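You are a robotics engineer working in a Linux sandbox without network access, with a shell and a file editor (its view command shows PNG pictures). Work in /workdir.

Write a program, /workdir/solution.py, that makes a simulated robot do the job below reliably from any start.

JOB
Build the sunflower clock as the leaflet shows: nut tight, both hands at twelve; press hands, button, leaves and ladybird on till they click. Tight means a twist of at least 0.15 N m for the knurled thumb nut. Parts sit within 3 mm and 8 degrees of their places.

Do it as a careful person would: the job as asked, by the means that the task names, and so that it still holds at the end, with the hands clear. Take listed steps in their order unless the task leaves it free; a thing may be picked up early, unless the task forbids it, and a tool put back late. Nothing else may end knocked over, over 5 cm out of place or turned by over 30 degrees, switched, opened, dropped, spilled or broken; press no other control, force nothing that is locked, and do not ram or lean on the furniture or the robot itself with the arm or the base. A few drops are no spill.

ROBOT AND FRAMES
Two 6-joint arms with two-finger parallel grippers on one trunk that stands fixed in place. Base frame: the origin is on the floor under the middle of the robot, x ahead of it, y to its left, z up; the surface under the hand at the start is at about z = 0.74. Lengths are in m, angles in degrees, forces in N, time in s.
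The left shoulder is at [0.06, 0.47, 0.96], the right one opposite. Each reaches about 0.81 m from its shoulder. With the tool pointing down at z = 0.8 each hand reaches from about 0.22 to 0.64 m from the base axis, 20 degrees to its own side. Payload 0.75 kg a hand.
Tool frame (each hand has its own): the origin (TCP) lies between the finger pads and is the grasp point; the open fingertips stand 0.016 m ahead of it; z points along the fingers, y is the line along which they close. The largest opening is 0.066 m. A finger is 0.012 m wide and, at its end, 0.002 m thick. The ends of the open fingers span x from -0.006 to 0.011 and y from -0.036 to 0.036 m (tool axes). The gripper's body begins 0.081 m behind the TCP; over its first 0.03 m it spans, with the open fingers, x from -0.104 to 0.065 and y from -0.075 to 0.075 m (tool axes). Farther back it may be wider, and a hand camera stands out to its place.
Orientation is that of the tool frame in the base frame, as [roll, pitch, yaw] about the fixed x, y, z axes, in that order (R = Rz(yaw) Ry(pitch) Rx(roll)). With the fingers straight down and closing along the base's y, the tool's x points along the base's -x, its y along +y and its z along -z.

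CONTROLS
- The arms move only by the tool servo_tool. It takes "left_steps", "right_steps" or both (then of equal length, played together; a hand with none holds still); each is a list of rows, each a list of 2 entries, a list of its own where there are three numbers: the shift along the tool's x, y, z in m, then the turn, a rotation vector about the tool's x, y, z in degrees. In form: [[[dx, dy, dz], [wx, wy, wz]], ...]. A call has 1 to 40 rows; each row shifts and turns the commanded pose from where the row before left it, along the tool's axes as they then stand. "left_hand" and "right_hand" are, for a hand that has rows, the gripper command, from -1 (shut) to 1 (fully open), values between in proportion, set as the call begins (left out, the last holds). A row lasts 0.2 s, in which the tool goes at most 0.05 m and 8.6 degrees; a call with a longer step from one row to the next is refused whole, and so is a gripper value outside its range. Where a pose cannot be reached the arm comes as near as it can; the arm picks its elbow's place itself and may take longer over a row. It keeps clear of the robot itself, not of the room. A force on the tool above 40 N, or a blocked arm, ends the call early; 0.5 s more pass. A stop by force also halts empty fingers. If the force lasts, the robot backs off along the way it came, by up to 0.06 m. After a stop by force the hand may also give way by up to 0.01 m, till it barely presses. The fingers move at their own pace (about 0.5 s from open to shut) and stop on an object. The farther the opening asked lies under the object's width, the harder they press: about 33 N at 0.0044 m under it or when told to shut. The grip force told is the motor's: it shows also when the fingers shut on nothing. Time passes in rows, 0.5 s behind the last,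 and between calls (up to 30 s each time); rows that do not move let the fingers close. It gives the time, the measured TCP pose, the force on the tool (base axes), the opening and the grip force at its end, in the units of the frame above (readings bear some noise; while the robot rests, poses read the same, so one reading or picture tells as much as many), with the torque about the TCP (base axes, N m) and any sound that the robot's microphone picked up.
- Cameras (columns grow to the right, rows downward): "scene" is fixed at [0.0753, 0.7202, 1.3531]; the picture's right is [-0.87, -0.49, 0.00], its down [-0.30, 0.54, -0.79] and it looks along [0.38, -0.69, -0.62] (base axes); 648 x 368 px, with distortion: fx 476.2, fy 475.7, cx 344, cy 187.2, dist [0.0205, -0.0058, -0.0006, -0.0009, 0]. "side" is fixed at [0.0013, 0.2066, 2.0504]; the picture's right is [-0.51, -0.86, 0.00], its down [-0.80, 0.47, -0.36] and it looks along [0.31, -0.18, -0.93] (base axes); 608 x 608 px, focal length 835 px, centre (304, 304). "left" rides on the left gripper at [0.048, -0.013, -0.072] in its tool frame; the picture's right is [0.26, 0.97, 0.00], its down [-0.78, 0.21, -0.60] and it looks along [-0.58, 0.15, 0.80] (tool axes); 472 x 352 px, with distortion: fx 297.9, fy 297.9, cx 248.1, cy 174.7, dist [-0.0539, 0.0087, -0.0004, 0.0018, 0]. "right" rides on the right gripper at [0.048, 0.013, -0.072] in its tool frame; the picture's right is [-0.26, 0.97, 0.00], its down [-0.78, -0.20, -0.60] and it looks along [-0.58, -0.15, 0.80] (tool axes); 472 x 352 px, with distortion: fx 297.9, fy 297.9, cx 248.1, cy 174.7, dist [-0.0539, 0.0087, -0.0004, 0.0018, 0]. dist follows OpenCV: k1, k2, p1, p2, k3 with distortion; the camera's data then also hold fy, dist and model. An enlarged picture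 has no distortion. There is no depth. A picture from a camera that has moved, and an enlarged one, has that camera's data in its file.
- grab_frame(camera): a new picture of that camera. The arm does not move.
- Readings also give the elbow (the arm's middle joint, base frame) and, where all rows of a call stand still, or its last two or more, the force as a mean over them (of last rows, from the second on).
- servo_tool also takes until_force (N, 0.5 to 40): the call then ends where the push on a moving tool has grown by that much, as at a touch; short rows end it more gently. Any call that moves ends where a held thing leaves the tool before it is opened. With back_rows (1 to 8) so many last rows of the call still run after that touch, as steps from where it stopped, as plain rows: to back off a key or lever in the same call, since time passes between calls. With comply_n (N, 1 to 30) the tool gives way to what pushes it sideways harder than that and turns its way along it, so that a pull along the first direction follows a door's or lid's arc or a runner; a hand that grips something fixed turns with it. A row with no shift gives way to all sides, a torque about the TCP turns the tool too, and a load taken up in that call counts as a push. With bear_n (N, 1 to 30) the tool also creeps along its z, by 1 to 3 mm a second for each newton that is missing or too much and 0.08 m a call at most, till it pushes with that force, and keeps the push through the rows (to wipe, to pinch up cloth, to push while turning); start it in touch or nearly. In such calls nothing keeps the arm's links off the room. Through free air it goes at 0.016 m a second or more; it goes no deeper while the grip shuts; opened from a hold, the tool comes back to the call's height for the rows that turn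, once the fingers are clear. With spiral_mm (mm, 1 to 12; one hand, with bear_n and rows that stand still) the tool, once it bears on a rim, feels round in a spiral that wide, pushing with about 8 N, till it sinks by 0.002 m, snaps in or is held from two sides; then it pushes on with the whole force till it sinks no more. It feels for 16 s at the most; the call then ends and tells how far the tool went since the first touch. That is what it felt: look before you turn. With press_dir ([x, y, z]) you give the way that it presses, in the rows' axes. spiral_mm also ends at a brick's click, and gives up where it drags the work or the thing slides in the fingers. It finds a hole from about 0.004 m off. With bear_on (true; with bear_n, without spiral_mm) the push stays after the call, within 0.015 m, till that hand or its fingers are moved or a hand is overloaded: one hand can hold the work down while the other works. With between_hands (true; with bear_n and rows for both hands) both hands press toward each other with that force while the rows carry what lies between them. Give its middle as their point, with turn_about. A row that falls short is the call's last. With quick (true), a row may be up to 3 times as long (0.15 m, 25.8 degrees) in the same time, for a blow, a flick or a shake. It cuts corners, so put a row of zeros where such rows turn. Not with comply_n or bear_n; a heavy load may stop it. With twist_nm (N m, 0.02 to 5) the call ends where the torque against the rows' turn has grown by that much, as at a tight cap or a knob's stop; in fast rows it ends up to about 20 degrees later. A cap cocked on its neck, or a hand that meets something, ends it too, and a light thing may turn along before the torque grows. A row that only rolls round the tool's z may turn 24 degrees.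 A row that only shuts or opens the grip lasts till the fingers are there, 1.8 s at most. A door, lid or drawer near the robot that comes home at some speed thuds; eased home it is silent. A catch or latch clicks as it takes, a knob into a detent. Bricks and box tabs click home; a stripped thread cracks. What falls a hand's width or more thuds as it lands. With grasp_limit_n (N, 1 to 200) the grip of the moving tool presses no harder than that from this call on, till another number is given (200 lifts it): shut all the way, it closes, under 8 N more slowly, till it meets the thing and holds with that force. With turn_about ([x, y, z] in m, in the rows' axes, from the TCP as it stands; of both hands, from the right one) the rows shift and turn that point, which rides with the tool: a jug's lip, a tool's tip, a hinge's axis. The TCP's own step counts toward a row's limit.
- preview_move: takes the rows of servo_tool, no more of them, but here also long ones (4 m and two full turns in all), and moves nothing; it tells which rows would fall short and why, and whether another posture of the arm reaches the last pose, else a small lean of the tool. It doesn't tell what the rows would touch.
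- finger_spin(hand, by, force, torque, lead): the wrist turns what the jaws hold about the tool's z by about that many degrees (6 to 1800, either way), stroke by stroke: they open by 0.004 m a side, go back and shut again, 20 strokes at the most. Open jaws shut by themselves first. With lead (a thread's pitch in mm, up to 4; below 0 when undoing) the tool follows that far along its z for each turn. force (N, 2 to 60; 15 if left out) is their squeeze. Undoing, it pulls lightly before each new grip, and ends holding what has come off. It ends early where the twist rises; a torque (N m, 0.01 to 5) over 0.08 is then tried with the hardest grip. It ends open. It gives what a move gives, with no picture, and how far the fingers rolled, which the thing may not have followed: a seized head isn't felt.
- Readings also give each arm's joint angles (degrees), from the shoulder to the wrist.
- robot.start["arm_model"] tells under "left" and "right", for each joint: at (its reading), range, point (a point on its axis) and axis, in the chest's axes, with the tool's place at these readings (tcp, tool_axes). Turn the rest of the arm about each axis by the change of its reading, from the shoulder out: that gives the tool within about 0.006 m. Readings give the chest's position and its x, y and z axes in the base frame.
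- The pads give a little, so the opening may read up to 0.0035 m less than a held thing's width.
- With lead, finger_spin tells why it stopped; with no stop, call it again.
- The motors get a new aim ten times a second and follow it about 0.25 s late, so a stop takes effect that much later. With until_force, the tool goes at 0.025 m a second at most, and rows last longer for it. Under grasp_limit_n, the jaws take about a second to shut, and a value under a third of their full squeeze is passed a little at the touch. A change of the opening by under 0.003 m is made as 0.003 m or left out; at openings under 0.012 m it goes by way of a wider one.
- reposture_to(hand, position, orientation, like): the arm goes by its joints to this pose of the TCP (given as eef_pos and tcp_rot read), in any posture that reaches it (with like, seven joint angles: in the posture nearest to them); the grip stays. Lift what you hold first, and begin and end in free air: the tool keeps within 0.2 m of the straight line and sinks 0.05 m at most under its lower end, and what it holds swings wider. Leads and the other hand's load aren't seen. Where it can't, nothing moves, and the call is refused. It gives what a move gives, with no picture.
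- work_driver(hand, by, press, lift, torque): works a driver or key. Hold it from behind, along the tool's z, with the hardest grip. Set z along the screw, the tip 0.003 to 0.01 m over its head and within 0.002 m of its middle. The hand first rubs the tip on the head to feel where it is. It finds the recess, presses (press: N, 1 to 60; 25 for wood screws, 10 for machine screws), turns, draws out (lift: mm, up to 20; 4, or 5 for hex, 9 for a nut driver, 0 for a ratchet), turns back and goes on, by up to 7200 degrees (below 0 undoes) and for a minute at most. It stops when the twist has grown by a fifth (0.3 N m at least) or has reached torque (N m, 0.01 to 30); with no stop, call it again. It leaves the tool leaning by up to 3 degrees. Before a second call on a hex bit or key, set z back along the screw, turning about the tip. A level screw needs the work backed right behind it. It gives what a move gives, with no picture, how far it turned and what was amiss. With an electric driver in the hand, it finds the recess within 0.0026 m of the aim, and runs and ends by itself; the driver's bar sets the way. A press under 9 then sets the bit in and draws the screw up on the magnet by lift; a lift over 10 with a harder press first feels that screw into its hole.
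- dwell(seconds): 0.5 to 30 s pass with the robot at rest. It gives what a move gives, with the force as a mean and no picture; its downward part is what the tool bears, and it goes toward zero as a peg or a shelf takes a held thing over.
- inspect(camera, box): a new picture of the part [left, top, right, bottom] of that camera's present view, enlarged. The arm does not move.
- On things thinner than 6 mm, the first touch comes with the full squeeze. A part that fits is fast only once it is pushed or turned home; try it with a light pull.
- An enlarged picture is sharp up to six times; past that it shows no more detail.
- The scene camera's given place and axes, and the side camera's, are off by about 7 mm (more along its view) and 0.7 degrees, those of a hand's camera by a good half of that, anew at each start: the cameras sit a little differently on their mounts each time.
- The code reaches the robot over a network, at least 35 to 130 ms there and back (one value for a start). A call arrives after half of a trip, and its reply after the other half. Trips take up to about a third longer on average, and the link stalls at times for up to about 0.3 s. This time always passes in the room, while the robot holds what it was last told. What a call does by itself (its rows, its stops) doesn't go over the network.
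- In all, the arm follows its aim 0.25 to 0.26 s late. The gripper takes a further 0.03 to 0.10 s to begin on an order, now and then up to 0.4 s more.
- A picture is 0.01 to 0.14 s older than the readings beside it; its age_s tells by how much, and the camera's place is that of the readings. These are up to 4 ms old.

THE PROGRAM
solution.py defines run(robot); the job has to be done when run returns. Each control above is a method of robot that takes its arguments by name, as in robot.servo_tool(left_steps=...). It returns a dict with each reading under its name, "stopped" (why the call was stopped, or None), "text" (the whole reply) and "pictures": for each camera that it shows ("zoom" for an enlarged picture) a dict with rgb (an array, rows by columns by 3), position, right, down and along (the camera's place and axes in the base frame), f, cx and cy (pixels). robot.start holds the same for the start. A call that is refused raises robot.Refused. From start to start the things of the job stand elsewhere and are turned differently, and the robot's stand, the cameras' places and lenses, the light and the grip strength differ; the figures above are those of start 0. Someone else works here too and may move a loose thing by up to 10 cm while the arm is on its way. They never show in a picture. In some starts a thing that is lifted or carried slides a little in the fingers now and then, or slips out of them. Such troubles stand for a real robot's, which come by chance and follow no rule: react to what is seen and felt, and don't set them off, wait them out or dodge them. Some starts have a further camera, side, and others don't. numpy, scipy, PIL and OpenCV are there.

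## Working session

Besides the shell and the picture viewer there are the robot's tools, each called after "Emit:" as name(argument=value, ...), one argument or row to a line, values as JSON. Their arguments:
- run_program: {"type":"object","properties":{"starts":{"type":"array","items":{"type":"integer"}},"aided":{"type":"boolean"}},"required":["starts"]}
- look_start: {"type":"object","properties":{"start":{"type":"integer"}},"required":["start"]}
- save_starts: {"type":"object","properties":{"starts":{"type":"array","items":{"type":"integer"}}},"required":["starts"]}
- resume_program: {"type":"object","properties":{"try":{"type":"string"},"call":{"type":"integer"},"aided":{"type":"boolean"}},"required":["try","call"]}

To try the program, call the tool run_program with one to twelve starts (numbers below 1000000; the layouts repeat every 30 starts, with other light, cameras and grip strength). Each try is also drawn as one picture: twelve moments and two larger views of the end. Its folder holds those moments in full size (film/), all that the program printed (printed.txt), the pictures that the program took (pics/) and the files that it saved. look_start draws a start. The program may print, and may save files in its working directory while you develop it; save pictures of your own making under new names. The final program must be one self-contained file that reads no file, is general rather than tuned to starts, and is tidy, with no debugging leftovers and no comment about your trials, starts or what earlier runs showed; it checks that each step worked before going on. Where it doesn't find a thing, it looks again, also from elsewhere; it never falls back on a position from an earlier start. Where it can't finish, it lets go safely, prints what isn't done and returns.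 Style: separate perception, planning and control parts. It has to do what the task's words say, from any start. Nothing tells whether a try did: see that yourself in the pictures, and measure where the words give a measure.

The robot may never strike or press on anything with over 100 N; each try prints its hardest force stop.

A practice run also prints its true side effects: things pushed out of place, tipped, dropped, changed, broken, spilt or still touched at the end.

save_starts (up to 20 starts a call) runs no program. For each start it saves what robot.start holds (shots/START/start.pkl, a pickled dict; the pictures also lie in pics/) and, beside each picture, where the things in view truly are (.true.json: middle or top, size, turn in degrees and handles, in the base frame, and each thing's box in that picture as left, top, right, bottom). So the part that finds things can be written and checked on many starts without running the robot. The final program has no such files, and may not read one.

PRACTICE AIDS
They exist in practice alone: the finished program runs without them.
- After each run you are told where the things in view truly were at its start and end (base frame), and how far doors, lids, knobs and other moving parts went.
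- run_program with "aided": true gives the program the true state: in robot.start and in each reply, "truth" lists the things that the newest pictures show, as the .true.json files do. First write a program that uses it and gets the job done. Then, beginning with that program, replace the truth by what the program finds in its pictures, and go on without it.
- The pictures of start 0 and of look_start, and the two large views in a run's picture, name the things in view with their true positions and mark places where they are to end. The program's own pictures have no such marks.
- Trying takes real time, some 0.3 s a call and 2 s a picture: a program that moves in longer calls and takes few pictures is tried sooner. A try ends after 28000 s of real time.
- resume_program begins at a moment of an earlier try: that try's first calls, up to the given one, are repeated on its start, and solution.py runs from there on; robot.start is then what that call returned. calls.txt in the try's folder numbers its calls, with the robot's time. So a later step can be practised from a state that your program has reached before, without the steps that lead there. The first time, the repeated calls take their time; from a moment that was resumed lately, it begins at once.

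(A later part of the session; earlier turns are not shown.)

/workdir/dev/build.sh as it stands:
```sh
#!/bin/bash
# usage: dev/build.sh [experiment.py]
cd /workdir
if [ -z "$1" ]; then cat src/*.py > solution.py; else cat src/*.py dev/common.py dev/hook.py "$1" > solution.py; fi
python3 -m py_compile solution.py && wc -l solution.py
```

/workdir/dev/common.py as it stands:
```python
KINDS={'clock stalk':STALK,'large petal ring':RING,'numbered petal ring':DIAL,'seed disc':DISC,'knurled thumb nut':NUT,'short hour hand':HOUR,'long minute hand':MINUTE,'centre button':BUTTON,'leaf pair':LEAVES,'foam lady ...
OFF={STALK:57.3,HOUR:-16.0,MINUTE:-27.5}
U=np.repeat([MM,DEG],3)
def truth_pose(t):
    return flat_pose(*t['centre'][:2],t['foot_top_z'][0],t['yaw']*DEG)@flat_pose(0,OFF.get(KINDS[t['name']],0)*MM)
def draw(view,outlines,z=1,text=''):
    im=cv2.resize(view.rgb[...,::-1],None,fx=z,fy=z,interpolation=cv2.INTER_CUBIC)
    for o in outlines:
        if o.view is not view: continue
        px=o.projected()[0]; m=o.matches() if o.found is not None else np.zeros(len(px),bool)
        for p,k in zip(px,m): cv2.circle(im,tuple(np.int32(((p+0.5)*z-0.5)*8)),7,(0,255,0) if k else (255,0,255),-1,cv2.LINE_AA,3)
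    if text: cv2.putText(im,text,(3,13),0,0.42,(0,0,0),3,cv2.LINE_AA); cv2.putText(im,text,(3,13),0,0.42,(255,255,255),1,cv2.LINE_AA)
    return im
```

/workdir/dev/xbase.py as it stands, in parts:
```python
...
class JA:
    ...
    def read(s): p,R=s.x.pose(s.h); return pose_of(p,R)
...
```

Emit:
run_program(
  starts=[3019,3020,3021,3022,3023,3024],
  aided=true,
)

```text
start 3019: the program ran to its end; ended at 616 s after 587 calls; force stops 0; side effects: none; picture: runs/049_start3019/film.png
truly, at the start (base frame, m): clock stalk middle [0.439, 0.008, 0.787], turned -90.0 degrees; large petal ring middle [0.568, 0.185, 0.745], turned 28.0 degrees; numbered petal ring middle [0.546, -0.211, 0.745], turned 84.0 degrees; seed disc middle [0.321, 0.168, 0.746], turned 63.0 degrees; knurled thumb nut middle [0.393, -0.115, 0.745], turned -30.0 degrees; short hour hand middle [0.398, -0.208, 0.745], turned -142.0 degrees; long minute hand middle [0.302, -0.139, 0.745], turned -18.0 degrees; centre button middle [0.293, -0.069, 0.747], turned 61.0 degrees; leaf pair middle [0.332, 0.306, 0.746], turned 27.0 degrees; foam ladybird middle [0.429, 0.226, 0.749], turned -84.0 degrees
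truly, at the end (base frame, m): clock stalk middle [0.341, 0.056, 0.787], turned -165.0 degrees; large petal ring middle [0.356, 0.001, 0.767], turned -165.0 degrees; numbered petal ring middle [0.546, -0.211, 0.745], turned 84.0 degrees; seed disc middle [0.346, 0.226, 0.746], turned 68.0 degrees; knurled thumb nut middle [0.393, -0.115, 0.745], turned -30.0 degrees; short hour hand middle [0.398, -0.208, 0.745], turned -142.0 degrees; long minute hand middle [0.302, -0.139, 0.745], turned -18.0 degrees; centre button middle [0.347, -0.133, 0.747], turned 50.0 degrees; leaf pair middle [0.332, 0.306, 0.746], turned 27.0 degrees; foam ladybird middle [0.429, 0.226, 0.749], turned -84.0 degrees; flower urn middle [0.337, 0.535, 0.776], turned -90.0 degrees; onion dome middle [0.382, 0.455, 0.77], turned -90.0 degrees; spire middle [0.332, 0.385, 0.758], turned -90.0 degrees; lotus petal middle [0.508, -0.649, 0.788], turned -90.0 degrees; pavilion roof middle [0.532, 0.445, 0.763], turned -86.0 degrees; lotus petal middle [0.508, -0.725, 0.788], turned -90.0 degrees
Setback: a part lies in the way of the stalk.
The clock is built.
calls 587 real 465 cpu 70

start 3020: the program ran to its end; ended at 590 s after 559 calls; force stops 0; side effects: none; picture: runs/049_start3020/film.png
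truly, at the start (base frame, m): clock stalk middle [0.406, 0.009, 0.787], turned -94.0 degrees; large petal ring middle [0.559, 0.22, 0.745], turned 176.0 degrees; numbered petal ring middle [0.577, -0.14, 0.745], turned 174.0 degrees; seed disc middle [0.328, 0.117, 0.746], turned -3.0 degrees; knurled thumb nut middle [0.442, -0.078, 0.745], turned -140.0 degrees; short hour hand middle [0.288, -0.135, 0.745], turned -28.0 degrees; long minute hand middle [0.386, -0.125, 0.745], turned -175.0 degrees; centre button middle [0.562, 0.033, 0.747], turned 70.0 degrees; leaf pair middle [0.317, 0.312, 0.746], turned 78.0 degrees; foam ladybird middle [0.591, 0.103, 0.749], turned -18.0 degrees; spire middle [0.332, 0.435, 0.758], turned -90.0 degrees
truly, at the end (base frame, m): clock stalk middle [0.343, 0.058, 0.787], turned -166.0 degrees; large petal ring middle [0.357, 0.002, 0.767], turned -166.0 degrees; numbered petal ring middle [0.577, -0.14, 0.745], turned 174.0 degrees; seed disc middle [0.386, 0.143, 0.746], turned -7.0 degrees; knurled thumb nut middle [0.442, -0.078, 0.745], turned -140.0 degrees; short hour hand middle [0.288, -0.135, 0.745], turned -28.0 degrees; long minute hand middle [0.386, -0.125, 0.745], turned -175.0 degrees; centre button middle [0.562, 0.033, 0.747], turned 70.0 degrees; leaf pair middle [0.317, 0.312, 0.746], turned 78.0 degrees; foam ladybird middle [0.591, 0.103, 0.749], turned -18.0 degrees; flower urn middle [0.337, 0.585, 0.776], turned -90.0 degrees; onion dome middle [0.382, 0.505, 0.77], turned -90.0 degrees; spire middle [0.332, 0.435, 0.758], turned -90.0 degrees; lotus petal middle [0.508, -0.599, 0.788], turned -90.0 degrees; lotus petal middle [0.508, -0.675, 0.788], turned -90.0 degrees; pavilion roof middle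 [0.532, 0.495, 0.763], turned -86.0 degrees
Setback: a part lies in the way of the stalk.
The clock is built.
calls 559 real 463 cpu 66

start 3021: the program ran to its end; ended at 661 s after 630 calls; force stops 0; side effects: none; picture: runs/049_start3021/film.png
truly, at the start (base frame, m): clock stalk middle [0.332, -0.012, 0.787], turned 100.0 degrees; large petal ring middle [0.491, 0.203, 0.745], turned -93.0 degrees; numbered petal ring middle [0.488, -0.204, 0.745], turned -20.0 degrees; seed disc middle [0.334, 0.327, 0.746], turned 172.0 degrees; knurled thumb nut middle [0.57, 0.0, 0.745], turned 36.0 degrees; short hour hand middle [0.266, -0.159, 0.745], turned 7.0 degrees; long minute hand middle [0.287, -0.261, 0.745], turned -54.0 degrees; centre button middle [0.356, 0.199, 0.747], turned 129.0 degrees; leaf pair middle [0.294, 0.179, 0.746], turned -91.0 degrees; foam ladybird middle [0.409, 0.086, 0.749], turned -46.0 degrees; spire middle [0.282, 0.385, 0.758], turned -90.0 degrees; leaflet middle [0.719, -0.064, 0.873], turned -87.0 degrees
truly, at the end (base frame, m): clock stalk middle [0.334, 0.064, 0.787], turned -166.0 degrees; large petal ring middle [0.349, 0.008, 0.767], turned -166.0 degrees; numbered petal ring middle [0.488, -0.204, 0.745], turned -20.0 degrees; seed disc middle [0.334, 0.327, 0.746], turned 172.0 degrees; knurled thumb nut middle [0.57, 0.0, 0.745], turned 36.0 degrees; short hour hand middle [0.266, -0.159, 0.745], turned 7.0 degrees; long minute hand middle [0.287, -0.261, 0.745], turned -54.0 degrees; centre button middle [0.38, 0.265, 0.747], turned 141.0 degrees; leaf pair middle [0.367, 0.171, 0.746], turned -86.0 degrees; foam ladybird middle [0.441, 0.094, 0.749], turned -44.0 degrees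; flower urn middle [0.287, 0.535, 0.776], turned -90.0 degrees; onion dome middle [0.332, 0.455, 0.77], turned -90.0 degrees; spire middle [0.282, 0.385, 0.758], turned -90.0 degrees; lotus petal middle [0.458, -0.649, 0.788], turned -90.0 degrees; pavilion roof middle [0.482, 0.445, 0.763], turned -86.0 degrees; pavilion floor middle [0.427, 0.67, 0.754], turned -90.0 degrees
Setback: a part lies in the way of the stalk.
The clock is built.
calls 630 real 493 cpu 70

start 3022: the program ran to its end; ended at 670 s after 641 calls; force stops 0; side effects: none; picture: runs/049_start3022/film.png
truly, at the start (base frame, m): clock stalk middle [0.418, 0.078, 0.787], turned -15.0 degrees; large petal ring middle [0.376, 0.309, 0.745], turned -169.0 degrees; numbered petal ring middle [0.422, -0.157, 0.745], turned -178.0 degrees; seed disc middle [0.573, 0.315, 0.746], turned 120.0 degrees; knurled thumb nut middle [0.279, -0.055, 0.745], turned 174.0 degrees; short hour hand middle [0.2, -0.159, 0.745], turned 7.0 degrees; long minute hand middle [0.296, -0.221, 0.745], turned -169.0 degrees; centre button middle [0.521, 0.083, 0.747], turned -73.0 degrees; leaf pair middle [0.231, 0.246, 0.746], turned -80.0 degrees; foam ladybird middle [0.299, 0.137, 0.749], turned -146.0 degrees; spire middle [0.232, 0.435, 0.758], turned -90.0 degrees
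truly, at the end (base frame, m): clock stalk middle [0.305, 0.061, 0.787], turned -167.0 degrees; large petal ring middle [0.318, 0.006, 0.767], turned -166.0 degrees; numbered petal ring middle [0.422, -0.157, 0.745], turned -178.0 degrees; seed disc middle [0.573, 0.315, 0.746], turned 120.0 degrees; knurled thumb nut middle [0.285, -0.12, 0.745], turned 169.0 degrees; short hour hand middle [0.2, -0.159, 0.745], turned 7.0 degrees; long minute hand middle [0.296, -0.221, 0.745], turned -169.0 degrees; centre button middle [0.521, 0.083, 0.747], turned -73.0 degrees; leaf pair middle [0.231, 0.246, 0.746], turned -80.0 degrees; foam ladybird middle [0.344, 0.192, 0.749], turned -137.0 degrees; lotus petal middle [0.408, -0.599, 0.788], turned -90.0 degrees; onion dome middle [0.282, 0.505, 0.77], turned -90.0 degrees; flower urn middle [0.237, 0.585, 0.776], turned -90.0 degrees; spire middle [0.232, 0.435, 0.758], turned -90.0 degrees; lotus petal middle [0.408, -0.675, 0.788], turned -90.0 degrees; pavilion roof middle [0.432, 0.495, 0.763], turned -86.0 degrees
Setback: a part lies in the way of the stalk.
The clock is built.
calls 641 real 513 cpu 72

start 3023: the program ran to its end; ended at 571 s after 505 calls; force stops 0; side effects: none; picture: runs/049_start3023/film.png
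truly, at the start (base frame, m): clock stalk middle [0.421, 0.152, 0.787], turned 113.0 degrees; large petal ring middle [0.499, 0.343, 0.745], turned -11.0 degrees; numbered petal ring middle [0.539, -0.08, 0.745], turned 7.0 degrees; seed disc middle [0.246, 0.052, 0.746], turned -143.0 degrees; knurled thumb nut middle [0.404, -0.112, 0.745], turned 157.0 degrees; short hour hand middle [0.405, -0.002, 0.745], turned 162.0 degrees; long minute hand middle [0.334, -0.026, 0.745], turned 158.0 degrees; centre button middle [0.292, -0.138, 0.747], turned 60.0 degrees; leaf pair middle [0.27, 0.337, 0.746], turned 151.0 degrees; foam ladybird middle [0.379, 0.364, 0.749], turned 0.0 degrees
truly, at the end (base frame, m): clock stalk middle [0.283, 0.071, 0.787], turned -168.0 degrees; large petal ring middle [0.295, 0.014, 0.767], turned -168.0 degrees; numbered petal ring middle [0.539, -0.08, 0.745], turned 7.0 degrees; seed disc middle [0.277, 0.238, 0.746], turned -125.0 degrees; knurled thumb nut middle [0.404, -0.112, 0.745], turned 157.0 degrees; short hour hand middle [0.405, -0.002, 0.745], turned 162.0 degrees; long minute hand middle [0.452, 0.079, 0.745], turned 174.0 degrees; centre button middle [0.292, -0.138, 0.747], turned 60.0 degrees; leaf pair middle [0.27, 0.337, 0.746], turned 151.0 degrees; foam ladybird middle [0.379, 0.364, 0.749], turned 0.0 degrees; onion dome middle [0.332, 0.555, 0.77], turned -90.0 degrees; spire middle [0.282, 0.485, 0.758], turned -90.0 degrees; flower urn middle [0.287, 0.635, 0.776], turned -90.0 degrees; lotus petal middle [0.458, -0.549, 0.788], turned -90.0 degrees; lotus petal middle [0.458, -0.625, 0.788], turned -90.0 degrees; pavilion roof middle [0.482, 0.545, 0.763], turned -86.0 degrees
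Setback: a part lies in the way of the stalk.
The clock is built.
calls 505 real 430 cpu 57

start 3024: the program ran to its end; ended at 573 s after 530 calls; force stops 0; side effects: none; picture: runs/049_start3024/film.png
truly, at the start (base frame, m): clock stalk middle [0.455, 0.05, 0.787], turned -90.0 degrees; large petal ring middle [0.59, 0.306, 0.745], turned -173.0 degrees; numbered petal ring middle [0.629, -0.137, 0.745], turned 34.0 degrees; seed disc middle [0.42, 0.16, 0.746], turned 113.0 degrees; knurled thumb nut middle [0.413, -0.06, 0.745], turned -160.0 degrees; short hour hand middle [0.393, -0.151, 0.745], turned -105.0 degrees; long minute hand middle [0.375, -0.215, 0.745], turned 113.0 degrees; centre button middle [0.494, -0.044, 0.747], turned 9.0 degrees; leaf pair middle [0.408, 0.352, 0.746], turned 35.0 degrees; foam ladybird middle [0.659, 0.139, 0.749], turned 146.0 degrees; spire middle [0.382, 0.435, 0.758], turned -90.0 degrees
truly, at the end (base frame, m): clock stalk middle [0.34, 0.054, 0.787], turned -168.0 degrees; large petal ring middle [0.353, -0.002, 0.767], turned -167.0 degrees; numbered petal ring middle [0.629, -0.137, 0.745], turned 34.0 degrees; seed disc middle [0.42, 0.16, 0.746], turned 113.0 degrees; knurled thumb nut middle [0.443, -0.1, 0.745], turned -166.0 degrees; short hour hand middle [0.393, -0.151, 0.745], turned -105.0 degrees; long minute hand middle [0.375, -0.215, 0.745], turned 113.0 degrees; centre button middle [0.494, -0.044, 0.747], turned 9.0 degrees; leaf pair middle [0.408, 0.352, 0.746], turned 35.0 degrees; foam ladybird middle [0.659, 0.139, 0.749], turned 146.0 degrees; flower urn middle [0.387, 0.585, 0.776], turned -90.0 degrees; spire middle [0.382, 0.435, 0.758],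 turned -90.0 degrees; onion dome middle [0.432, 0.505, 0.77], turned -90.0 degrees; lotus petal middle [0.558, -0.599, 0.788], turned -90.0 degrees; lotus petal middle [0.558, -0.675, 0.788], turned -90.0 degrees; pavilion roof middle [0.582, 0.495, 0.763], turned -86.0 degrees
Setback: a part lies in the way of the stalk.
The clock is built.
calls 530 real 433 cpu 60
```

```bash
cd /workdir; dev/build.sh; cp -r src old/src_n; cp solution.py old/solution_050.py; awk 'length>120' solution.py; grep -nE "truth|open\(|imwrite|pickle|Dev\b|note\(f|start [0-9]|TODO|print\(" solution.py; python3 - <<'E'
import ast,re,collections
src=open('/workdir/solution.py').read(); tree=ast.parse(src)
words=collections.Counter(re.findall(r'[A-Za-z_]\w*',src))
for n in ast.walk(tree):
    names=[]
    if isinstance(n,(ast.FunctionDef,ast.ClassDef)): names=[n.name]
    elif isinstance(n,ast.Assign): names=[x.id for t in n.targets for x in ast.walk(t) if isinstance(x,ast.Name)]
    elif isinstance(n,(ast.Import,ast.ImportFrom)): names=[a.asname or a.name for a in n.names]
    for x in names:
        if words[x]<2 and x!='_': print('unused',x,n.lineno)
E
grep -n "^# [A-Z]" solution.py
```

```text
2539 solution.py
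812:def footprint(kind, pose):
1246:                in_the_way = look_up(room, footprint(part.kind, found)).min() < 15 * MM
1445:def clock_footprint(pose, waiting=LADYBIRD):
1448:    return np.vstack([footprint(STALK, pose)] + [footprint(kind, pose @ kind.seat_pose()) for kind in spread])
1473:        points = np.vstack([footprint(part.kind, part.pose)[:, :2] for part in scene.known()])
1490:        parts = [footprint(part.kind, part.pose) for part in self.scene.known() if part not in left_out]
1523:        probes = footprint(part.kind, part.pose)[::len(part.kind.rim) // 12]
1525:        covers = [footprint(rider.kind, rider.frame.local)[:, :2] / MM for rider in self.scene.riding(part.frame)]
1575:        return look_up(room_map([points]), footprint(part.kind, part.pose)).min()
1598:        rooms = {part: room_map([footprint(part.kind, part.pose)]) for part in self.waiting()}
1603:                        if look_up(room, clock_footprint(pose, part.kind)).min() < self.CLOCK_MARGIN)
1604:            return (self.awkwardness(pose) + moved + shortfall(-self.overhang(footprint(STALK, pose)), -5 * MM, 7 * MM)
1605:                    + shortfall(look_up(strangers, clock_footprint(pose)).min(), 0.03, 5 * MM))
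1620:        kept = [footprint(other.kind, other.pose) for other in others if other not in small]
1623:            room = np.minimum(room, room_map([clock_footprint(self.site, kind)]) - self.CLOCK_MARGIN + 5 * MM)
1624:        small_rooms = [room_map([footprint(other.kind, other.pose)]) for other in small]
2107:        arm, place = self.other(move.arm), footprint(part.kind, move.goal)
2151:        covered = footprint(part.kind, move.goal)
2159:            if is_aloft(part.pose) or self.planner.gap(part, clock_footprint(self.planner.site, part.kind)) < margin:
2514:            print(f'Setback: {trouble}.')
2535:        print(f'Not done: {undone}.' if undone else 'The clock is built.')
32:# Geometry
264:# The kit and the gripper (sizes in mm)
461:# Perception: fitting shapes to the edges in pictures
778:# Perception: spotting parts by their colour
781:# Colours as multiples of the table's red, green and blue, which takes out the light and the camera's cast.
782:# Further samples stand for a colour in shade or under glare.
918:# Perception: what is where
1333:# Planning: the arm's kinematics
1408:# Planning: grips, places and ways
1713:# Control: one arm with its hand and camera
1973:# Control: finding, carrying and setting down
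2225:# Control: putting a part on its post
2384:# Control: running the nut down
2465:# Control: the job
```

Emit:
run_program(
  starts=[126,127,128,129,130,131,132,133,134,135,136,137],
)

```text
start 126: the program ran to its end; ended at 1698 s after 1459 calls; force stops 0; side effects: none; picture: runs/050_start126/film.png
truly, at the start (base frame, m): clock stalk middle [0.453, -0.003, 0.787], turned -92.0 degrees; large petal ring middle [0.566, 0.187, 0.745], turned -105.0 degrees; numbered petal ring middle [0.598, -0.228, 0.745], turned -21.0 degrees; seed disc middle [0.361, 0.128, 0.746], turned -91.0 degrees; knurled thumb nut middle [0.515, -0.085, 0.745], turned 20.0 degrees; short hour hand middle [0.332, -0.127, 0.745], turned -151.0 degrees; long minute hand middle [0.342, -0.286, 0.745], turned -66.0 degrees; centre button middle [0.605, -0.101, 0.747], turned -120.0 degrees; leaf pair middle [0.368, 0.281, 0.746], turned -138.0 degrees; foam ladybird middle [0.287, 0.022, 0.749], turned 53.0 degrees; spire middle [0.332, 0.385, 0.758], turned -90.0 degrees; onion dome middle [0.382, 0.455, 0.77], turned -90.0 degrees
truly, at the end (base frame, m): clock stalk middle [0.335, 0.055, 0.787], turned -172.0 degrees; large petal ring middle [0.343, -0.001, 0.767], turned -171.0 degrees; numbered petal ring middle [0.343, -0.002, 0.778], turned -172.0 degrees; seed disc middle [0.343, -0.001, 0.79], turned -49.0 degrees; knurled thumb nut middle [0.343, -0.002, 0.801], turned -123.0 degrees; short hour hand middle [0.345, -0.018, 0.814], turned -173.0 degrees; long minute hand middle [0.346, -0.029, 0.824], turned -173.0 degrees; centre button middle [0.343, -0.002, 0.836], turned 95.0 degrees; leaf pair middle [0.327, 0.109, 0.768],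 turned 7.0 degrees; foam ladybird middle [0.323, 0.141, 0.771], turned -141.0 degrees; spire middle [0.332, 0.385, 0.758], turned -90.0 degrees; lotus petal middle [0.508, -0.649, 0.788], turned -90.0 degrees; pavilion roof middle [0.532, 0.445, 0.763], turned -86.0 degrees; pavilion floor middle [0.477, 0.67, 0.754], turned -90.0 degrees; lotus petal middle [0.508, -0.725, 0.788], turned -90.0 degrees; lotus petal middle [0.508, -0.801, 0.788], turned -90.0 degrees
Setback: the stalk is not where it was.
The clock is built.

start 127: the program ran to its end; ended at 1665 s after 1268 calls; force stops 0; side effects: none; picture: runs/050_start127/film.png
truly, at the start (base frame, m): clock stalk middle [0.348, 0.106, 0.787], turned -170.0 degrees; large petal ring middle [0.561, 0.266, 0.745], turned -20.0 degrees; numbered petal ring middle [0.602, -0.113, 0.745], turned -90.0 degrees; seed disc middle [0.618, 0.087, 0.746], turned -34.0 degrees; knurled thumb nut middle [0.477, -0.05, 0.745], turned -68.0 degrees; short hour hand middle [0.344, -0.04, 0.745], turned -55.0 degrees; long minute hand middle [0.458, -0.204, 0.745], turned 39.0 degrees; centre button middle [0.405, -0.108, 0.747], turned -128.0 degrees; leaf pair middle [0.348, 0.343, 0.746], turned -4.0 degrees; foam ladybird middle [0.464, 0.059, 0.749], turned -110.0 degrees; spire middle [0.332, 0.435, 0.758], turned -90.0 degrees
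truly, at the end (base frame, m): clock stalk middle [0.317, 0.043, 0.787], turned -173.0 degrees; large petal ring middle [0.324, -0.014, 0.767], turned -172.0 degrees; numbered petal ring middle [0.324, -0.014, 0.778], turned -174.0 degrees; seed disc middle [0.323, -0.014, 0.79], turned 71.0 degrees; knurled thumb nut middle [0.324, -0.014, 0.801], turned -125.0 degrees; short hour hand middle [0.326, -0.03, 0.814], turned -173.0 degrees; long minute hand middle [0.327, -0.041, 0.824], turned -173.0 degrees; centre button middle [0.324, -0.014, 0.836], turned -52.0 degrees; leaf pair middle [0.31, 0.097, 0.768], turned -174.0 degrees; foam ladybird middle [0.306, 0.129, 0.771], turned 62.0 degrees; flower urn middle [0.337, 0.585, 0.776], turned -90.0 degrees; onion dome middle [0.382, 0.505, 0.77], turned -90.0 degrees; spire middle [0.332, 0.435, 0.758], turned -90.0 degrees; lotus petal middle [0.508, -0.599, 0.788], turned -90.0 degrees; lotus petal middle [0.508, -0.675, 0.788], turned -90.0 degrees; pavilion roof middle [0.532, 0.495, 0.763], turned -86.0 degrees
Setback: the leaf pair is lost from sight.
The clock is built.

start 128: the program ran to its end; ended at 1524 s after 1228 calls; force stops 0; side effects: none; picture: runs/050_start128/film.png
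truly, at the start (base frame, m): clock stalk middle [0.333, 0.072, 0.787], turned 96.0 degrees; large petal ring middle [0.53, 0.243, 0.745], turned -72.0 degrees; numbered petal ring middle [0.531, -0.153, 0.745], turned -174.0 degrees; seed disc middle [0.517, 0.086, 0.746], turned 32.0 degrees; knurled thumb nut middle [0.303, -0.045, 0.745], turned 1.0 degrees; short hour hand middle [0.352, -0.06, 0.745], turned -163.0 degrees; long minute hand middle [0.373, -0.17, 0.745], turned 132.0 degrees; centre button middle [0.614, 0.006, 0.747], turned 47.0 degrees; leaf pair middle [0.298, 0.291, 0.746], turned -29.0 degrees; foam ladybird middle [0.509, -0.027, 0.749], turned -62.0 degrees; spire middle [0.282, 0.435, 0.758], turned -90.0 degrees; onion dome middle [0.332, 0.505, 0.77], turned -90.0 degrees; leaflet middle [0.772, -0.027, 0.873], turned -92.0 degrees
truly, at the end (base frame, m): clock stalk middle [0.309, 0.052, 0.787], turned -170.0 degrees; large petal ring middle [0.318, -0.005, 0.767], turned -169.0 degrees; numbered petal ring middle [0.318, -0.005, 0.778], turned -169.0 degrees; seed disc middle [0.318, -0.005, 0.79], turned -135.0 degrees; knurled thumb nut middle [0.319, -0.005, 0.801], turned -123.0 degrees; short hour hand middle [0.321, -0.021, 0.814], turned -171.0 degrees; long minute hand middle [0.324, -0.032, 0.824], turned -169.0 degrees; centre button middle [0.319, -0.005, 0.836], turned 10.0 degrees; leaf pair middle [0.299, 0.106, 0.768], turned 9.0 degrees; foam ladybird middle [0.294, 0.137, 0.771], turned -126.0 degrees; onion dome middle [0.332, 0.505, 0.77], turned -90.0 degrees; spire middle [0.282, 0.435, 0.758], turned -90.0 degrees; lotus petal middle [0.458, -0.599, 0.788], turned -90.0 degrees; lotus petal middle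 [0.458, -0.675, 0.788], turned -90.0 degrees; pavilion roof middle [0.482, 0.495, 0.763], turned -86.0 degrees; lotus petal middle [0.458, -0.751, 0.788], turned -90.0 degrees
The clock is built.

start 129: the program ran to its end; ended at 1476 s after 1241 calls; force stops 0; side effects: none; picture: runs/050_start129/film.png
truly, at the start (base frame, m): clock stalk middle [0.359, 0.074, 0.787], turned -101.0 degrees; large petal ring middle [0.457, 0.265, 0.745], turned 57.0 degrees; numbered petal ring middle [0.409, -0.279, 0.745], turned -165.0 degrees; seed disc middle [0.436, -0.122, 0.746], turned -81.0 degrees; knurled thumb nut middle [0.427, -0.055, 0.745], turned -77.0 degrees; short hour hand middle [0.257, -0.043, 0.745], turned 167.0 degrees; long minute hand middle [0.254, -0.148, 0.745], turned -171.0 degrees; centre button middle [0.313, -0.042, 0.747], turned -95.0 degrees; leaf pair middle [0.262, 0.272, 0.746], turned 88.0 degrees; foam ladybird middle [0.527, 0.02, 0.749], turned -23.0 degrees; spire middle [0.282, 0.435, 0.758], turned -90.0 degrees; leaflet middle [0.754, 0.094, 0.873], turned -84.0 degrees; onion dome middle [0.332, 0.505, 0.77], turned -90.0 degrees; pavilion roof middle [0.482, 0.495, 0.763], turned -86.0 degrees
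truly, at the end (base frame, m): clock stalk middle [0.297, 0.056, 0.787], turned -166.0 degrees; large petal ring middle [0.311, 0.0, 0.767], turned -165.0 degrees; numbered petal ring middle [0.311, 0.001, 0.778], turned -167.0 degrees; seed disc middle [0.311, 0.0, 0.79], turned 127.0 degrees; knurled thumb nut middle [0.311, 0.001, 0.801], turned -15.0 degrees; short hour hand middle [0.315, -0.015, 0.814], turned -166.0 degrees; long minute hand middle [0.317, -0.026, 0.824], turned -167.0 degrees; centre button middle [0.311, 0.001, 0.836], turned 16.0 degrees; leaf pair middle [0.284, 0.109, 0.768], turned -167.0 degrees; foam ladybird middle [0.277, 0.14, 0.771], turned -99.0 degrees; onion dome middle [0.332, 0.505, 0.77], turned -90.0 degrees; spire middle [0.282, 0.435, 0.758], turned -90.0 degrees; lotus petal middle [0.458, -0.599, 0.788], turned -90.0 degrees; lotus petal middle [0.458, -0.675, 0.788], turned -90.0 degrees; pavilion roof middle [0.482, 0.495, 0.763], turned -86.0 degrees; lotus petal middle [0.458, -0.751, 0.788], turned -90.0 degrees
The clock is built.

start 130: the program ran to its end; ended at 1593 s after 1320 calls; force stops 0; side effects: none; picture: runs/050_start130/film.png
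truly, at the start (base frame, m): clock stalk middle [0.439, 0.056, 0.787], turned -88.0 degrees; large petal ring middle [0.472, 0.261, 0.745], turned -175.0 degrees; numbered petal ring middle [0.53, -0.223, 0.745], turned 172.0 degrees; seed disc middle [0.264, 0.074, 0.746], turned 39.0 degrees; knurled thumb nut middle [0.449, -0.063, 0.745], turned -90.0 degrees; short hour hand middle [0.237, -0.11, 0.745], turned 114.0 degrees; long minute hand middle [0.39, -0.125, 0.745], turned 6.0 degrees; centre button middle [0.341, -0.07, 0.747], turned 38.0 degrees; leaf pair middle [0.309, 0.241, 0.746], turned 112.0 degrees; foam ladybird middle [0.58, 0.123, 0.749], turned 144.0 degrees; spire middle [0.282, 0.435, 0.758], turned -90.0 degrees; leaflet middle [0.742, -0.04, 0.873], turned -89.0 degrees; onion dome middle [0.332, 0.505, 0.77], turned -90.0 degrees
truly, at the end (base frame, m): clock stalk middle [0.306, 0.054, 0.787], turned -169.0 degrees; large petal ring middle [0.316, -0.002, 0.767], turned -169.0 degrees; numbered petal ring middle [0.316, -0.002, 0.778], turned -169.0 degrees; seed disc middle [0.316, -0.002, 0.79], turned 67.0 degrees; knurled thumb nut middle [0.317, -0.002, 0.801], turned -28.0 degrees; short hour hand middle [0.319, -0.018, 0.814], turned -170.0 degrees; long minute hand middle [0.322, -0.029, 0.824], turned -169.0 degrees; centre button middle [0.317, -0.002, 0.836], turned -88.0 degrees; leaf pair middle [0.296, 0.108, 0.768], turned -170.0 degrees; foam ladybird middle [0.29, 0.139, 0.771], turned 89.0 degrees; onion dome middle [0.332, 0.505, 0.77], turned -90.0 degrees; spire middle [0.282, 0.435, 0.758], turned -90.0 degrees; lotus petal middle [0.458, -0.599, 0.788], turned -90.0 degrees; lotus petal middle [0.458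, -0.675, 0.788], turned -90.0 degrees; pavilion roof middle [0.482, 0.495, 0.763], turned -86.0 degrees; lotus petal middle [0.578, -0.633, 0.788], turned -90.0 degrees
Setback: the leaf pair is not where it was.
The clock is built.

start 131: the program ran to its end; ended at 1941 s after 1535 calls; force stops 0; side effects: none; picture: runs/050_start131/film.png
truly, at the start (base frame, m): clock stalk middle [0.355, 0.05, 0.787], turned -90.0 degrees; large petal ring middle [0.525, 0.277, 0.745], turned -53.0 degrees; numbered petal ring middle [0.539, -0.103, 0.745], turned 74.0 degrees; seed disc middle [0.27, 0.334, 0.746], turned -100.0 degrees; knurled thumb nut middle [0.412, -0.061, 0.745], turned -111.0 degrees; short hour hand middle [0.392, -0.181, 0.745], turned 170.0 degrees; long minute hand middle [0.267, -0.178, 0.745], turned 47.0 degrees; centre button middle [0.32, -0.069, 0.747], turned -176.0 degrees; leaf pair middle [0.323, 0.197, 0.746], turned 13.0 degrees; foam ladybird middle [0.258, 0.123, 0.749], turned -85.0 degrees; spire middle [0.282, 0.435, 0.758], turned -90.0 degrees; onion dome middle [0.332, 0.505, 0.77], turned -90.0 degrees
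truly, at the end (base frame, m): clock stalk middle [0.293, 0.041, 0.787], turned -170.0 degrees; large petal ring middle [0.302, -0.015, 0.767], turned -171.0 degrees; numbered petal ring middle [0.302, -0.015, 0.778], turned -171.0 degrees; seed disc middle [0.303, -0.016, 0.79], turned -5.0 degrees; knurled thumb nut middle [0.302, -0.015, 0.801], turned -97.0 degrees; short hour hand middle [0.305, -0.031, 0.814], turned -171.0 degrees; long minute hand middle [0.307, -0.042, 0.824], turned -170.0 degrees; centre button middle [0.302, -0.015, 0.836], turned -161.0 degrees; leaf pair middle [0.283, 0.095, 0.768], turned -171.0 degrees; foam ladybird middle [0.278, 0.127, 0.771], turned 76.0 degrees; flower urn middle [0.287, 0.585, 0.776], turned -90.0 degrees; onion dome middle [0.332, 0.505, 0.77], turned -90.0 degrees; spire middle [0.282, 0.435, 0.758], turned -90.0 degrees; lotus petal middle [0.458, -0.599, 0.788], turned -90.0 degrees; lotus petal middle [0.458, -0.675, 0.788], turned -90.0 degrees; pavilion roof middle [0.482, 0.495, 0.763], turned -86.0 degrees
Setback: the button is lost from sight.
Setback: the numbered petal ring has slid.
The clock is built.

start 132: the program ran to its end; ended at 1469 s after 1098 calls; force stops 0; side effects: none; picture: runs/050_start132/film.png
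truly, at the start (base frame, m): clock stalk middle [0.379, 0.221, 0.787], turned -72.0 degrees; large petal ring middle [0.544, 0.407, 0.745], turned 80.0 degrees; numbered petal ring middle [0.529, 0.025, 0.745], turned -149.0 degrees; seed disc middle [0.547, 0.22, 0.746], turned 180.0 degrees; knurled thumb nut middle [0.297, 0.038, 0.745], turned -46.0 degrees; short hour hand middle [0.311, -0.101, 0.745], turned -61.0 degrees; long minute hand middle [0.252, -0.105, 0.745], turned 179.0 degrees; centre button middle [0.231, 0.179, 0.747], turned -17.0 degrees; leaf pair middle [0.265, 0.39, 0.746], turned -112.0 degrees; foam ladybird middle [0.357, 0.395, 0.749], turned 53.0 degrees; spire middle [0.282, 0.535, 0.758], turned -90.0 degrees; onion dome middle [0.332, 0.605, 0.77], turned -90.0 degrees
truly, at the end (base frame, m): clock stalk middle [0.298, 0.073, 0.787], turned -168.0 degrees; large petal ring middle [0.31, 0.017, 0.767], turned -168.0 degrees; numbered petal ring middle [0.31, 0.017, 0.778], turned -168.0 degrees; seed disc middle [0.311, 0.018, 0.79], turned -34.0 degrees; knurled thumb nut middle [0.31, 0.017, 0.801], turned 54.0 degrees; short hour hand middle [0.314, 0.002, 0.814], turned -168.0 degrees; long minute hand middle [0.316, -0.01, 0.824], turned -168.0 degrees; centre button middle [0.31, 0.017, 0.836], turned -139.0 degrees; leaf pair middle [0.287, 0.127, 0.768], turned -169.0 degrees; foam ladybird middle [0.281, 0.158, 0.771], turned 157.0 degrees; lotus petal middle [0.458, -0.499, 0.788], turned -90.0 degrees; lotus petal middle [0.458, -0.575, 0.788], turned -90.0 degrees; spire middle [0.282, 0.535, 0.758], turned -90.0 degrees; onion dome middle [0.332, 0.605, 0.77], turned -90.0 degrees; lotus petal middle [0.458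, -0.651, 0.788], turned -90.0 degrees; flower urn middle [0.287, 0.685, 0.776], turned -90.0 degrees
The clock is built.

start 133: the program ran to its end; ended at 1729 s after 1390 calls; force stops 0; side effects: none; picture: runs/050_start133/film.png
truly, at the start (base frame, m): clock stalk middle [0.409, 0.166, 0.787], turned -92.0 degrees; large petal ring middle [0.551, 0.333, 0.745], turned 157.0 degrees; numbered petal ring middle [0.584, -0.099, 0.745], turned 6.0 degrees; seed disc middle [0.601, 0.089, 0.746], turned 34.0 degrees; knurled thumb nut middle [0.344, 0.068, 0.745], turned 7.0 degrees; short hour hand middle [0.366, -0.019, 0.745], turned 98.0 degrees; long minute hand middle [0.402, -0.108, 0.745], turned 103.0 degrees; centre button middle [0.388, -0.064, 0.747], turned -13.0 degrees; leaf pair middle [0.398, 0.339, 0.746], turned -100.0 degrees; foam ladybird middle [0.377, 0.465, 0.749], turned -176.0 degrees
truly, at the end (base frame, m): clock stalk middle [0.332, 0.062, 0.787], turned -167.0 degrees; large petal ring middle [0.346, 0.006, 0.767], turned -167.0 degrees; numbered petal ring middle [0.346, 0.006, 0.778], turned -167.0 degrees; seed disc middle [0.345, 0.005, 0.79], turned 51.0 degrees; knurled thumb nut middle [0.346, 0.006, 0.801], turned -98.0 degrees; short hour hand middle [0.349, -0.01, 0.814], turned -168.0 degrees; long minute hand middle [0.352, -0.021, 0.824], turned -167.0 degrees; centre button middle [0.346, 0.006, 0.836], turned -7.0 degrees; leaf pair middle [0.32, 0.115, 0.768], turned 12.0 degrees; foam ladybird middle [0.312, 0.146, 0.771], turned -162.0 degrees; spire middle [0.332, 0.535, 0.758], turned -90.0 degrees; onion dome middle [0.382, 0.605, 0.77], turned -90.0 degrees; lotus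 petal middle [0.508, -0.499, 0.788], turned -90.0 degrees; lotus petal middle [0.508, -0.575, 0.788], turned -90.0 degrees; lotus petal middle [0.508, -0.651, 0.788], turned -90.0 degrees; petal rack middle [0.547, -0.575, 0.753], turned -90.0 degrees
Setback: the large petal ring is lost from sight.
The clock is built.

start 134: the program ran to its end; ended at 1601 s after 1237 calls; force stops 0; side effects: none; picture: runs/050_start134/film.png
truly, at the start (base frame, m): clock stalk middle [0.374, 0.099, 0.787], turned 86.0 degrees; large petal ring middle [0.528, 0.341, 0.745], turned -96.0 degrees; numbered petal ring middle [0.507, -0.178, 0.745], turned 5.0 degrees; seed disc middle [0.371, 0.215, 0.746], turned -155.0 degrees; knurled thumb nut middle [0.466, -0.052, 0.745], turned -74.0 degrees; short hour hand middle [0.328, -0.038, 0.745], turned 104.0 degrees; long minute hand middle [0.314, -0.155, 0.745], turned 18.0 degrees; centre button middle [0.234, -0.013, 0.747], turned 159.0 degrees; leaf pair middle [0.256, 0.249, 0.746], turned -112.0 degrees; foam ladybird middle [0.494, 0.014, 0.749], turned 157.0 degrees; leaflet middle [0.725, -0.001, 0.873], turned -95.0 degrees; spire middle [0.282, 0.485, 0.758], turned -90.0 degrees; onion dome middle [0.332, 0.555, 0.77], turned -90.0 degrees
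truly, at the end (base frame, m): clock stalk middle [0.322, 0.057, 0.787], turned -172.0 degrees; large petal ring middle [0.331, 0.0, 0.767], turned -172.0 degrees; numbered petal ring middle [0.331, 0.0, 0.778], turned -172.0 degrees; seed disc middle [0.33, 0.0, 0.79], turned 76.0 degrees; knurled thumb nut middle [0.331, 0.0, 0.801], turned -31.0 degrees; short hour hand middle [0.333, -0.016, 0.814], turned -172.0 degrees; long minute hand middle [0.334, -0.027, 0.824], turned -172.0 degrees; centre button middle [0.331, 0.0, 0.836], turned 144.0 degrees; leaf pair middle [0.314, 0.111, 0.768], turned -173.0 degrees; foam ladybird middle [0.31, 0.142, 0.771], turned 77.0 degrees; onion dome middle [0.332, 0.555, 0.77], turned -90.0 degrees; lotus petal middle [0.458, -0.549, 0.788], turned -90.0 degrees; spire middle [0.282, 0.485, 0.758], turned -90.0 degrees; flower urn middle [0.287, 0.635, 0.776], turned -90.0 degrees; lotus petal middle [0.458, -0.625, 0.788], turned -90.0 degrees; pavilion roof middle [0.482, 0.545, 0.763], turned -86.0 degrees
The clock is built.

start 135: the program ran to its end; ended at 1568 s after 1288 calls; force stops 0; side effects: none; picture: runs/050_start135/film.png
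truly, at the start (base frame, m): clock stalk middle [0.425, 0.063, 0.787], turned -88.0 degrees; large petal ring middle [0.497, 0.303, 0.745], turned 85.0 degrees; numbered petal ring middle [0.534, -0.123, 0.745], turned 42.0 degrees; seed disc middle [0.351, 0.159, 0.746], turned -82.0 degrees; knurled thumb nut middle [0.299, -0.037, 0.745], turned -74.0 degrees; short hour hand middle [0.376, -0.129, 0.745], turned -81.0 degrees; long minute hand middle [0.351, -0.186, 0.745], turned 76.0 degrees; centre button middle [0.289, -0.12, 0.747], turned -148.0 degrees; leaf pair middle [0.254, 0.288, 0.746], turned 88.0 degrees; foam ladybird middle [0.341, 0.341, 0.749], turned -138.0 degrees; spire middle [0.282, 0.485, 0.758], turned -90.0 degrees
truly, at the end (base frame, m): clock stalk middle [0.304, 0.056, 0.787], turned -170.0 degrees; large petal ring middle [0.315, -0.001, 0.767], turned -169.0 degrees; numbered petal ring middle [0.315, -0.001, 0.778], turned -170.0 degrees; seed disc middle [0.315, -0.001, 0.79], turned -21.0 degrees; knurled thumb nut middle [0.315, -0.001, 0.801], turned 2.0 degrees; short hour hand middle [0.318, -0.016, 0.814], turned -168.0 degrees; long minute hand middle [0.32, -0.028, 0.824], turned -169.0 degrees; centre button middle [0.315, -0.001, 0.836], turned -49.0 degrees; leaf pair middle [0.295, 0.11, 0.768], turned 11.0 degrees; foam ladybird middle [0.289, 0.141, 0.771], turned -8.0 degrees; onion dome middle [0.332, 0.555, 0.77], turned -90.0 degrees; spire middle [0.282, 0.485, 0.758], turned -90.0 degrees; lotus petal middle [0.458, -0.549, 0.788], turned -90.0 degrees; lotus petal middle [0.458, -0.625, 0.788], turned -90.0 degrees; pavilion roof middle [0.482, 0.545, 0.763], turned -86.0 degrees; lotus petal middle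 [0.458, -0.701, 0.788], turned -90.0 degrees
Setback: the fingers have missed the large petal ring.
The clock is built.

start 136: the program ran to its end; ended at 1466 s after 1142 calls; force stops 0; side effects: none; picture: runs/050_start136/film.png
truly, at the start (base frame, m): clock stalk middle [0.402, 0.109, 0.787], turned -83.0 degrees; large petal ring middle [0.525, 0.365, 0.745], turned 63.0 degrees; numbered petal ring middle [0.508, -0.074, 0.745], turned 74.0 degrees; seed disc middle [0.37, 0.294, 0.746], turned -91.0 degrees; knurled thumb nut middle [0.319, 0.003, 0.745], turned 36.0 degrees; short hour hand middle [0.248, -0.011, 0.745], turned 100.0 degrees; long minute hand middle [0.266, -0.104, 0.745], turned -42.0 degrees; centre button middle [0.374, -0.062, 0.747], turned 163.0 degrees; leaf pair middle [0.258, 0.324, 0.746], turned -97.0 degrees; foam ladybird middle [0.358, 0.234, 0.749], turned 120.0 degrees; spire middle [0.282, 0.535, 0.758], turned -90.0 degrees; leaflet middle [0.767, 0.102, 0.873], turned -94.0 degrees
truly, at the end (base frame, m): clock stalk middle [0.289, 0.079, 0.787], turned -172.0 degrees; large petal ring middle [0.297, 0.023, 0.767], turned -171.0 degrees; numbered petal ring middle [0.297, 0.022, 0.778], turned -173.0 degrees; seed disc middle [0.296, 0.022, 0.79], turned 98.0 degrees; knurled thumb nut middle [0.297, 0.022, 0.801], turned 161.0 degrees; short hour hand middle [0.299, 0.007, 0.814], turned -172.0 degrees; long minute hand middle [0.301, -0.005, 0.824], turned -172.0 degrees; centre button middle [0.297, 0.022, 0.836], turned -135.0 degrees; leaf pair middle [0.282, 0.133, 0.768], turned 7.0 degrees; foam ladybird middle [0.277, 0.165, 0.771], turned -96.0 degrees; lotus petal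 middle [0.458, -0.499, 0.788], turned -90.0 degrees; spire middle [0.282, 0.535, 0.758], turned -90.0 degrees; lotus petal middle [0.458, -0.575, 0.788], turned -90.0 degrees; onion dome middle [0.332, 0.605, 0.77], turned -90.0 degrees; lotus petal middle [0.458, -0.651, 0.788], turned -90.0 degrees; flower urn middle [0.287, 0.685, 0.776], turned -90.0 degrees
The clock is built.

start 137: the program ran to its end; ended at 1661 s after 1296 calls; force stops 0; side effects: none; picture: runs/050_start137/film.png
truly, at the start (base frame, m): clock stalk middle [0.346, 0.136, 0.787], turned -81.0 degrees; large petal ring middle [0.523, 0.381, 0.745], turned -91.0 degrees; numbered petal ring middle [0.493, -0.043, 0.745], turned 22.0 degrees; seed disc middle [0.387, 0.298, 0.746], turned -54.0 degrees; knurled thumb nut middle [0.318, 0.042, 0.745], turned -66.0 degrees; short hour hand middle [0.289, -0.03, 0.745], turned 60.0 degrees; long minute hand middle [0.303, -0.144, 0.745], turned 119.0 degrees; centre button middle [0.44, 0.235, 0.747], turned -84.0 degrees; leaf pair middle [0.353, 0.445, 0.746], turned -165.0 degrees; foam ladybird middle [0.284, 0.275, 0.749], turned -70.0 degrees; spire middle [0.282, 0.535, 0.758], turned -90.0 degrees; onion dome middle [0.332, 0.605, 0.77], turned -90.0 degrees; pavilion roof middle [0.482, 0.595, 0.763], turned -86.0 degrees; leaflet middle [0.742, 0.106, 0.873], turned -97.0 degrees
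truly, at the end (base frame, m): clock stalk middle [0.306, 0.056, 0.787], turned -171.0 degrees; large petal ring middle [0.314, -0.001, 0.767], turned -172.0 degrees; numbered petal ring middle [0.314, -0.001, 0.778], turned -172.0 degrees; seed disc middle [0.314, 0.0, 0.79], turned 14.0 degrees; knurled thumb nut middle [0.315, -0.001, 0.801], turned -52.0 degrees; short hour hand middle [0.317, -0.016, 0.814], turned -171.0 degrees; long minute hand middle [0.318, -0.028, 0.824], turned -172.0 degrees; centre button middle [0.315, -0.001, 0.836], turned 39.0 degrees; leaf pair middle [0.297, 0.11, 0.768], turned -173.0 degrees; foam ladybird middle [0.292, 0.142, 0.771], turned 30.0 degrees; lotus petal middle [0.458, -0.499, 0.788], turned -90.0 degrees; spire middle [0.282, 0.535, 0.758], turned -90.0 degrees; lotus petal middle [0.458, -0.575, 0.788], turned -90.0 degrees; onion dome middle [0.332, 0.605, 0.77], turned -90.0 degrees; lotus petal middle [0.458, -0.651, 0.788], turned -90.0 degrees; flower urn middle [0.287, 0.685, 0.776], turned -90.0 degrees
Setback: the hour hand is lost from sight.
The clock is built.
```

```bash
cd /workdir; ls; cmp solution.py old/solution_050.py && echo same; wc -l solution.py; python -m py_compile solution.py && echo ok; ls runs | tail -15; ls runs/050_start131
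```

```text
__pycache__
dev
old
pics
runs
shots
solution.py
src
start0
tmp
same
2539 solution.py
ok
049_start3022
049_start3023
049_start3024
050_start126
050_start127
050_start128
050_start129
050_start130
050_start131
050_start132
050_start133
050_start134
050_start135
050_start136
050_start137
calls.txt
film
film.png
pics
printed.txt
solution.py
```

View /workdir/runs/050_start131/film.png

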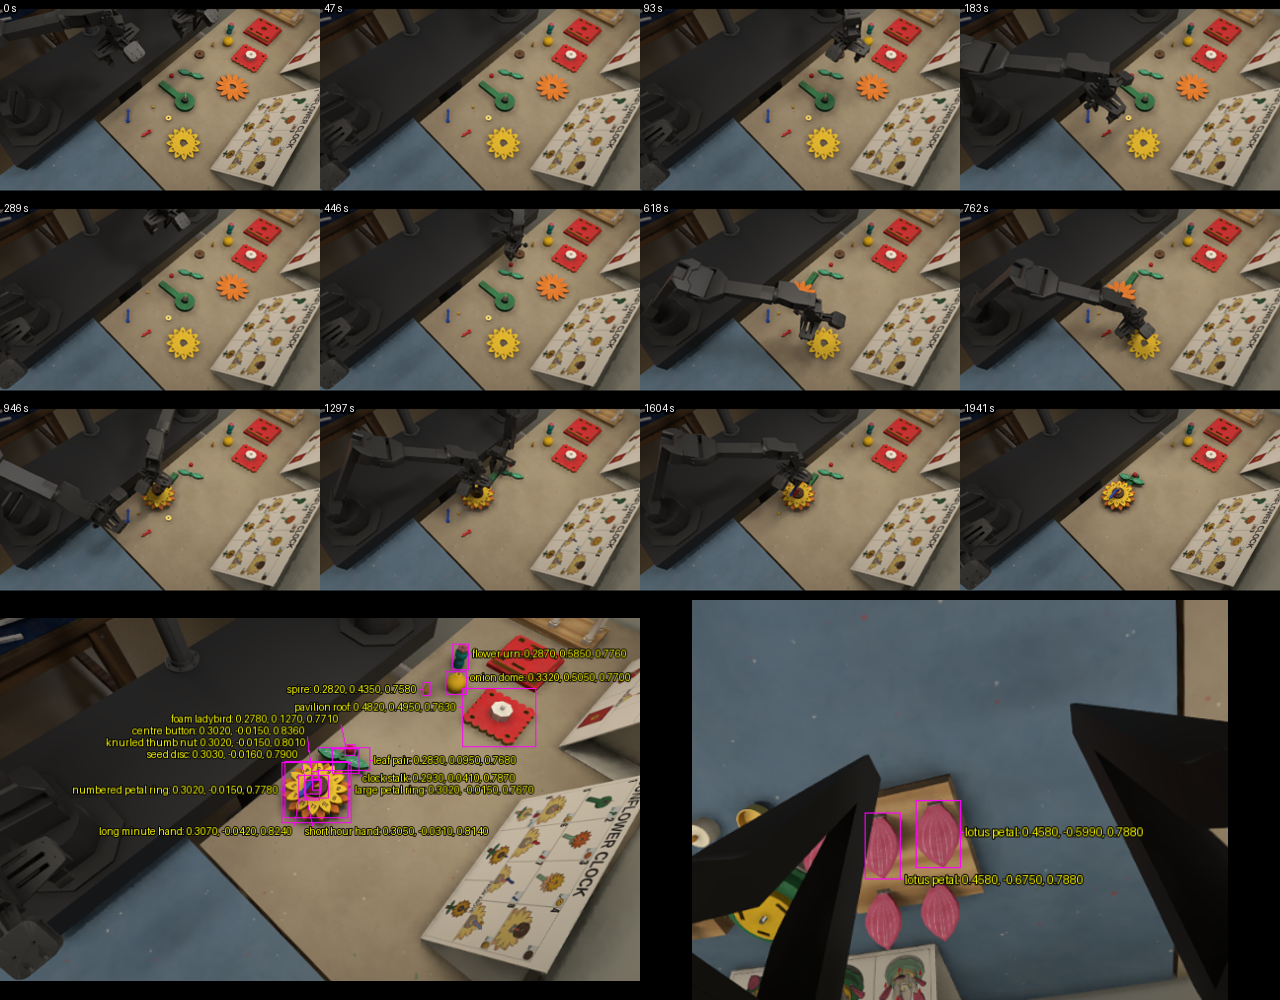

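```bash
cd /workdir; for s in 126 127 128 129 130 131 132 133 134 135 136 137; do echo "== $s"; cmp solution.py runs/050_start$s/solution.py; cat runs/050_start$s/printed.txt | tail -12; done
```

```text
== 126
Setback: the stalk is not where it was.
The clock is built.
== 127
Setback: the leaf pair is lost from sight.
The clock is built.
== 128
The clock is built.
== 129
The clock is built.
== 130
Setback: the leaf pair is not where it was.
The clock is built.
== 131
Setback: the button is lost from sight.
Setback: the numbered petal ring has slid.
The clock is built.
== 132
The clock is built.
== 133
Setback: the large petal ring is lost from sight.
The clock is built.
== 134
The clock is built.
== 135
Setback: the fingers have missed the large petal ring.
The clock is built.
== 136
The clock is built.
== 137
Setback: the hour hand is lost from sight.
The clock is built.
```

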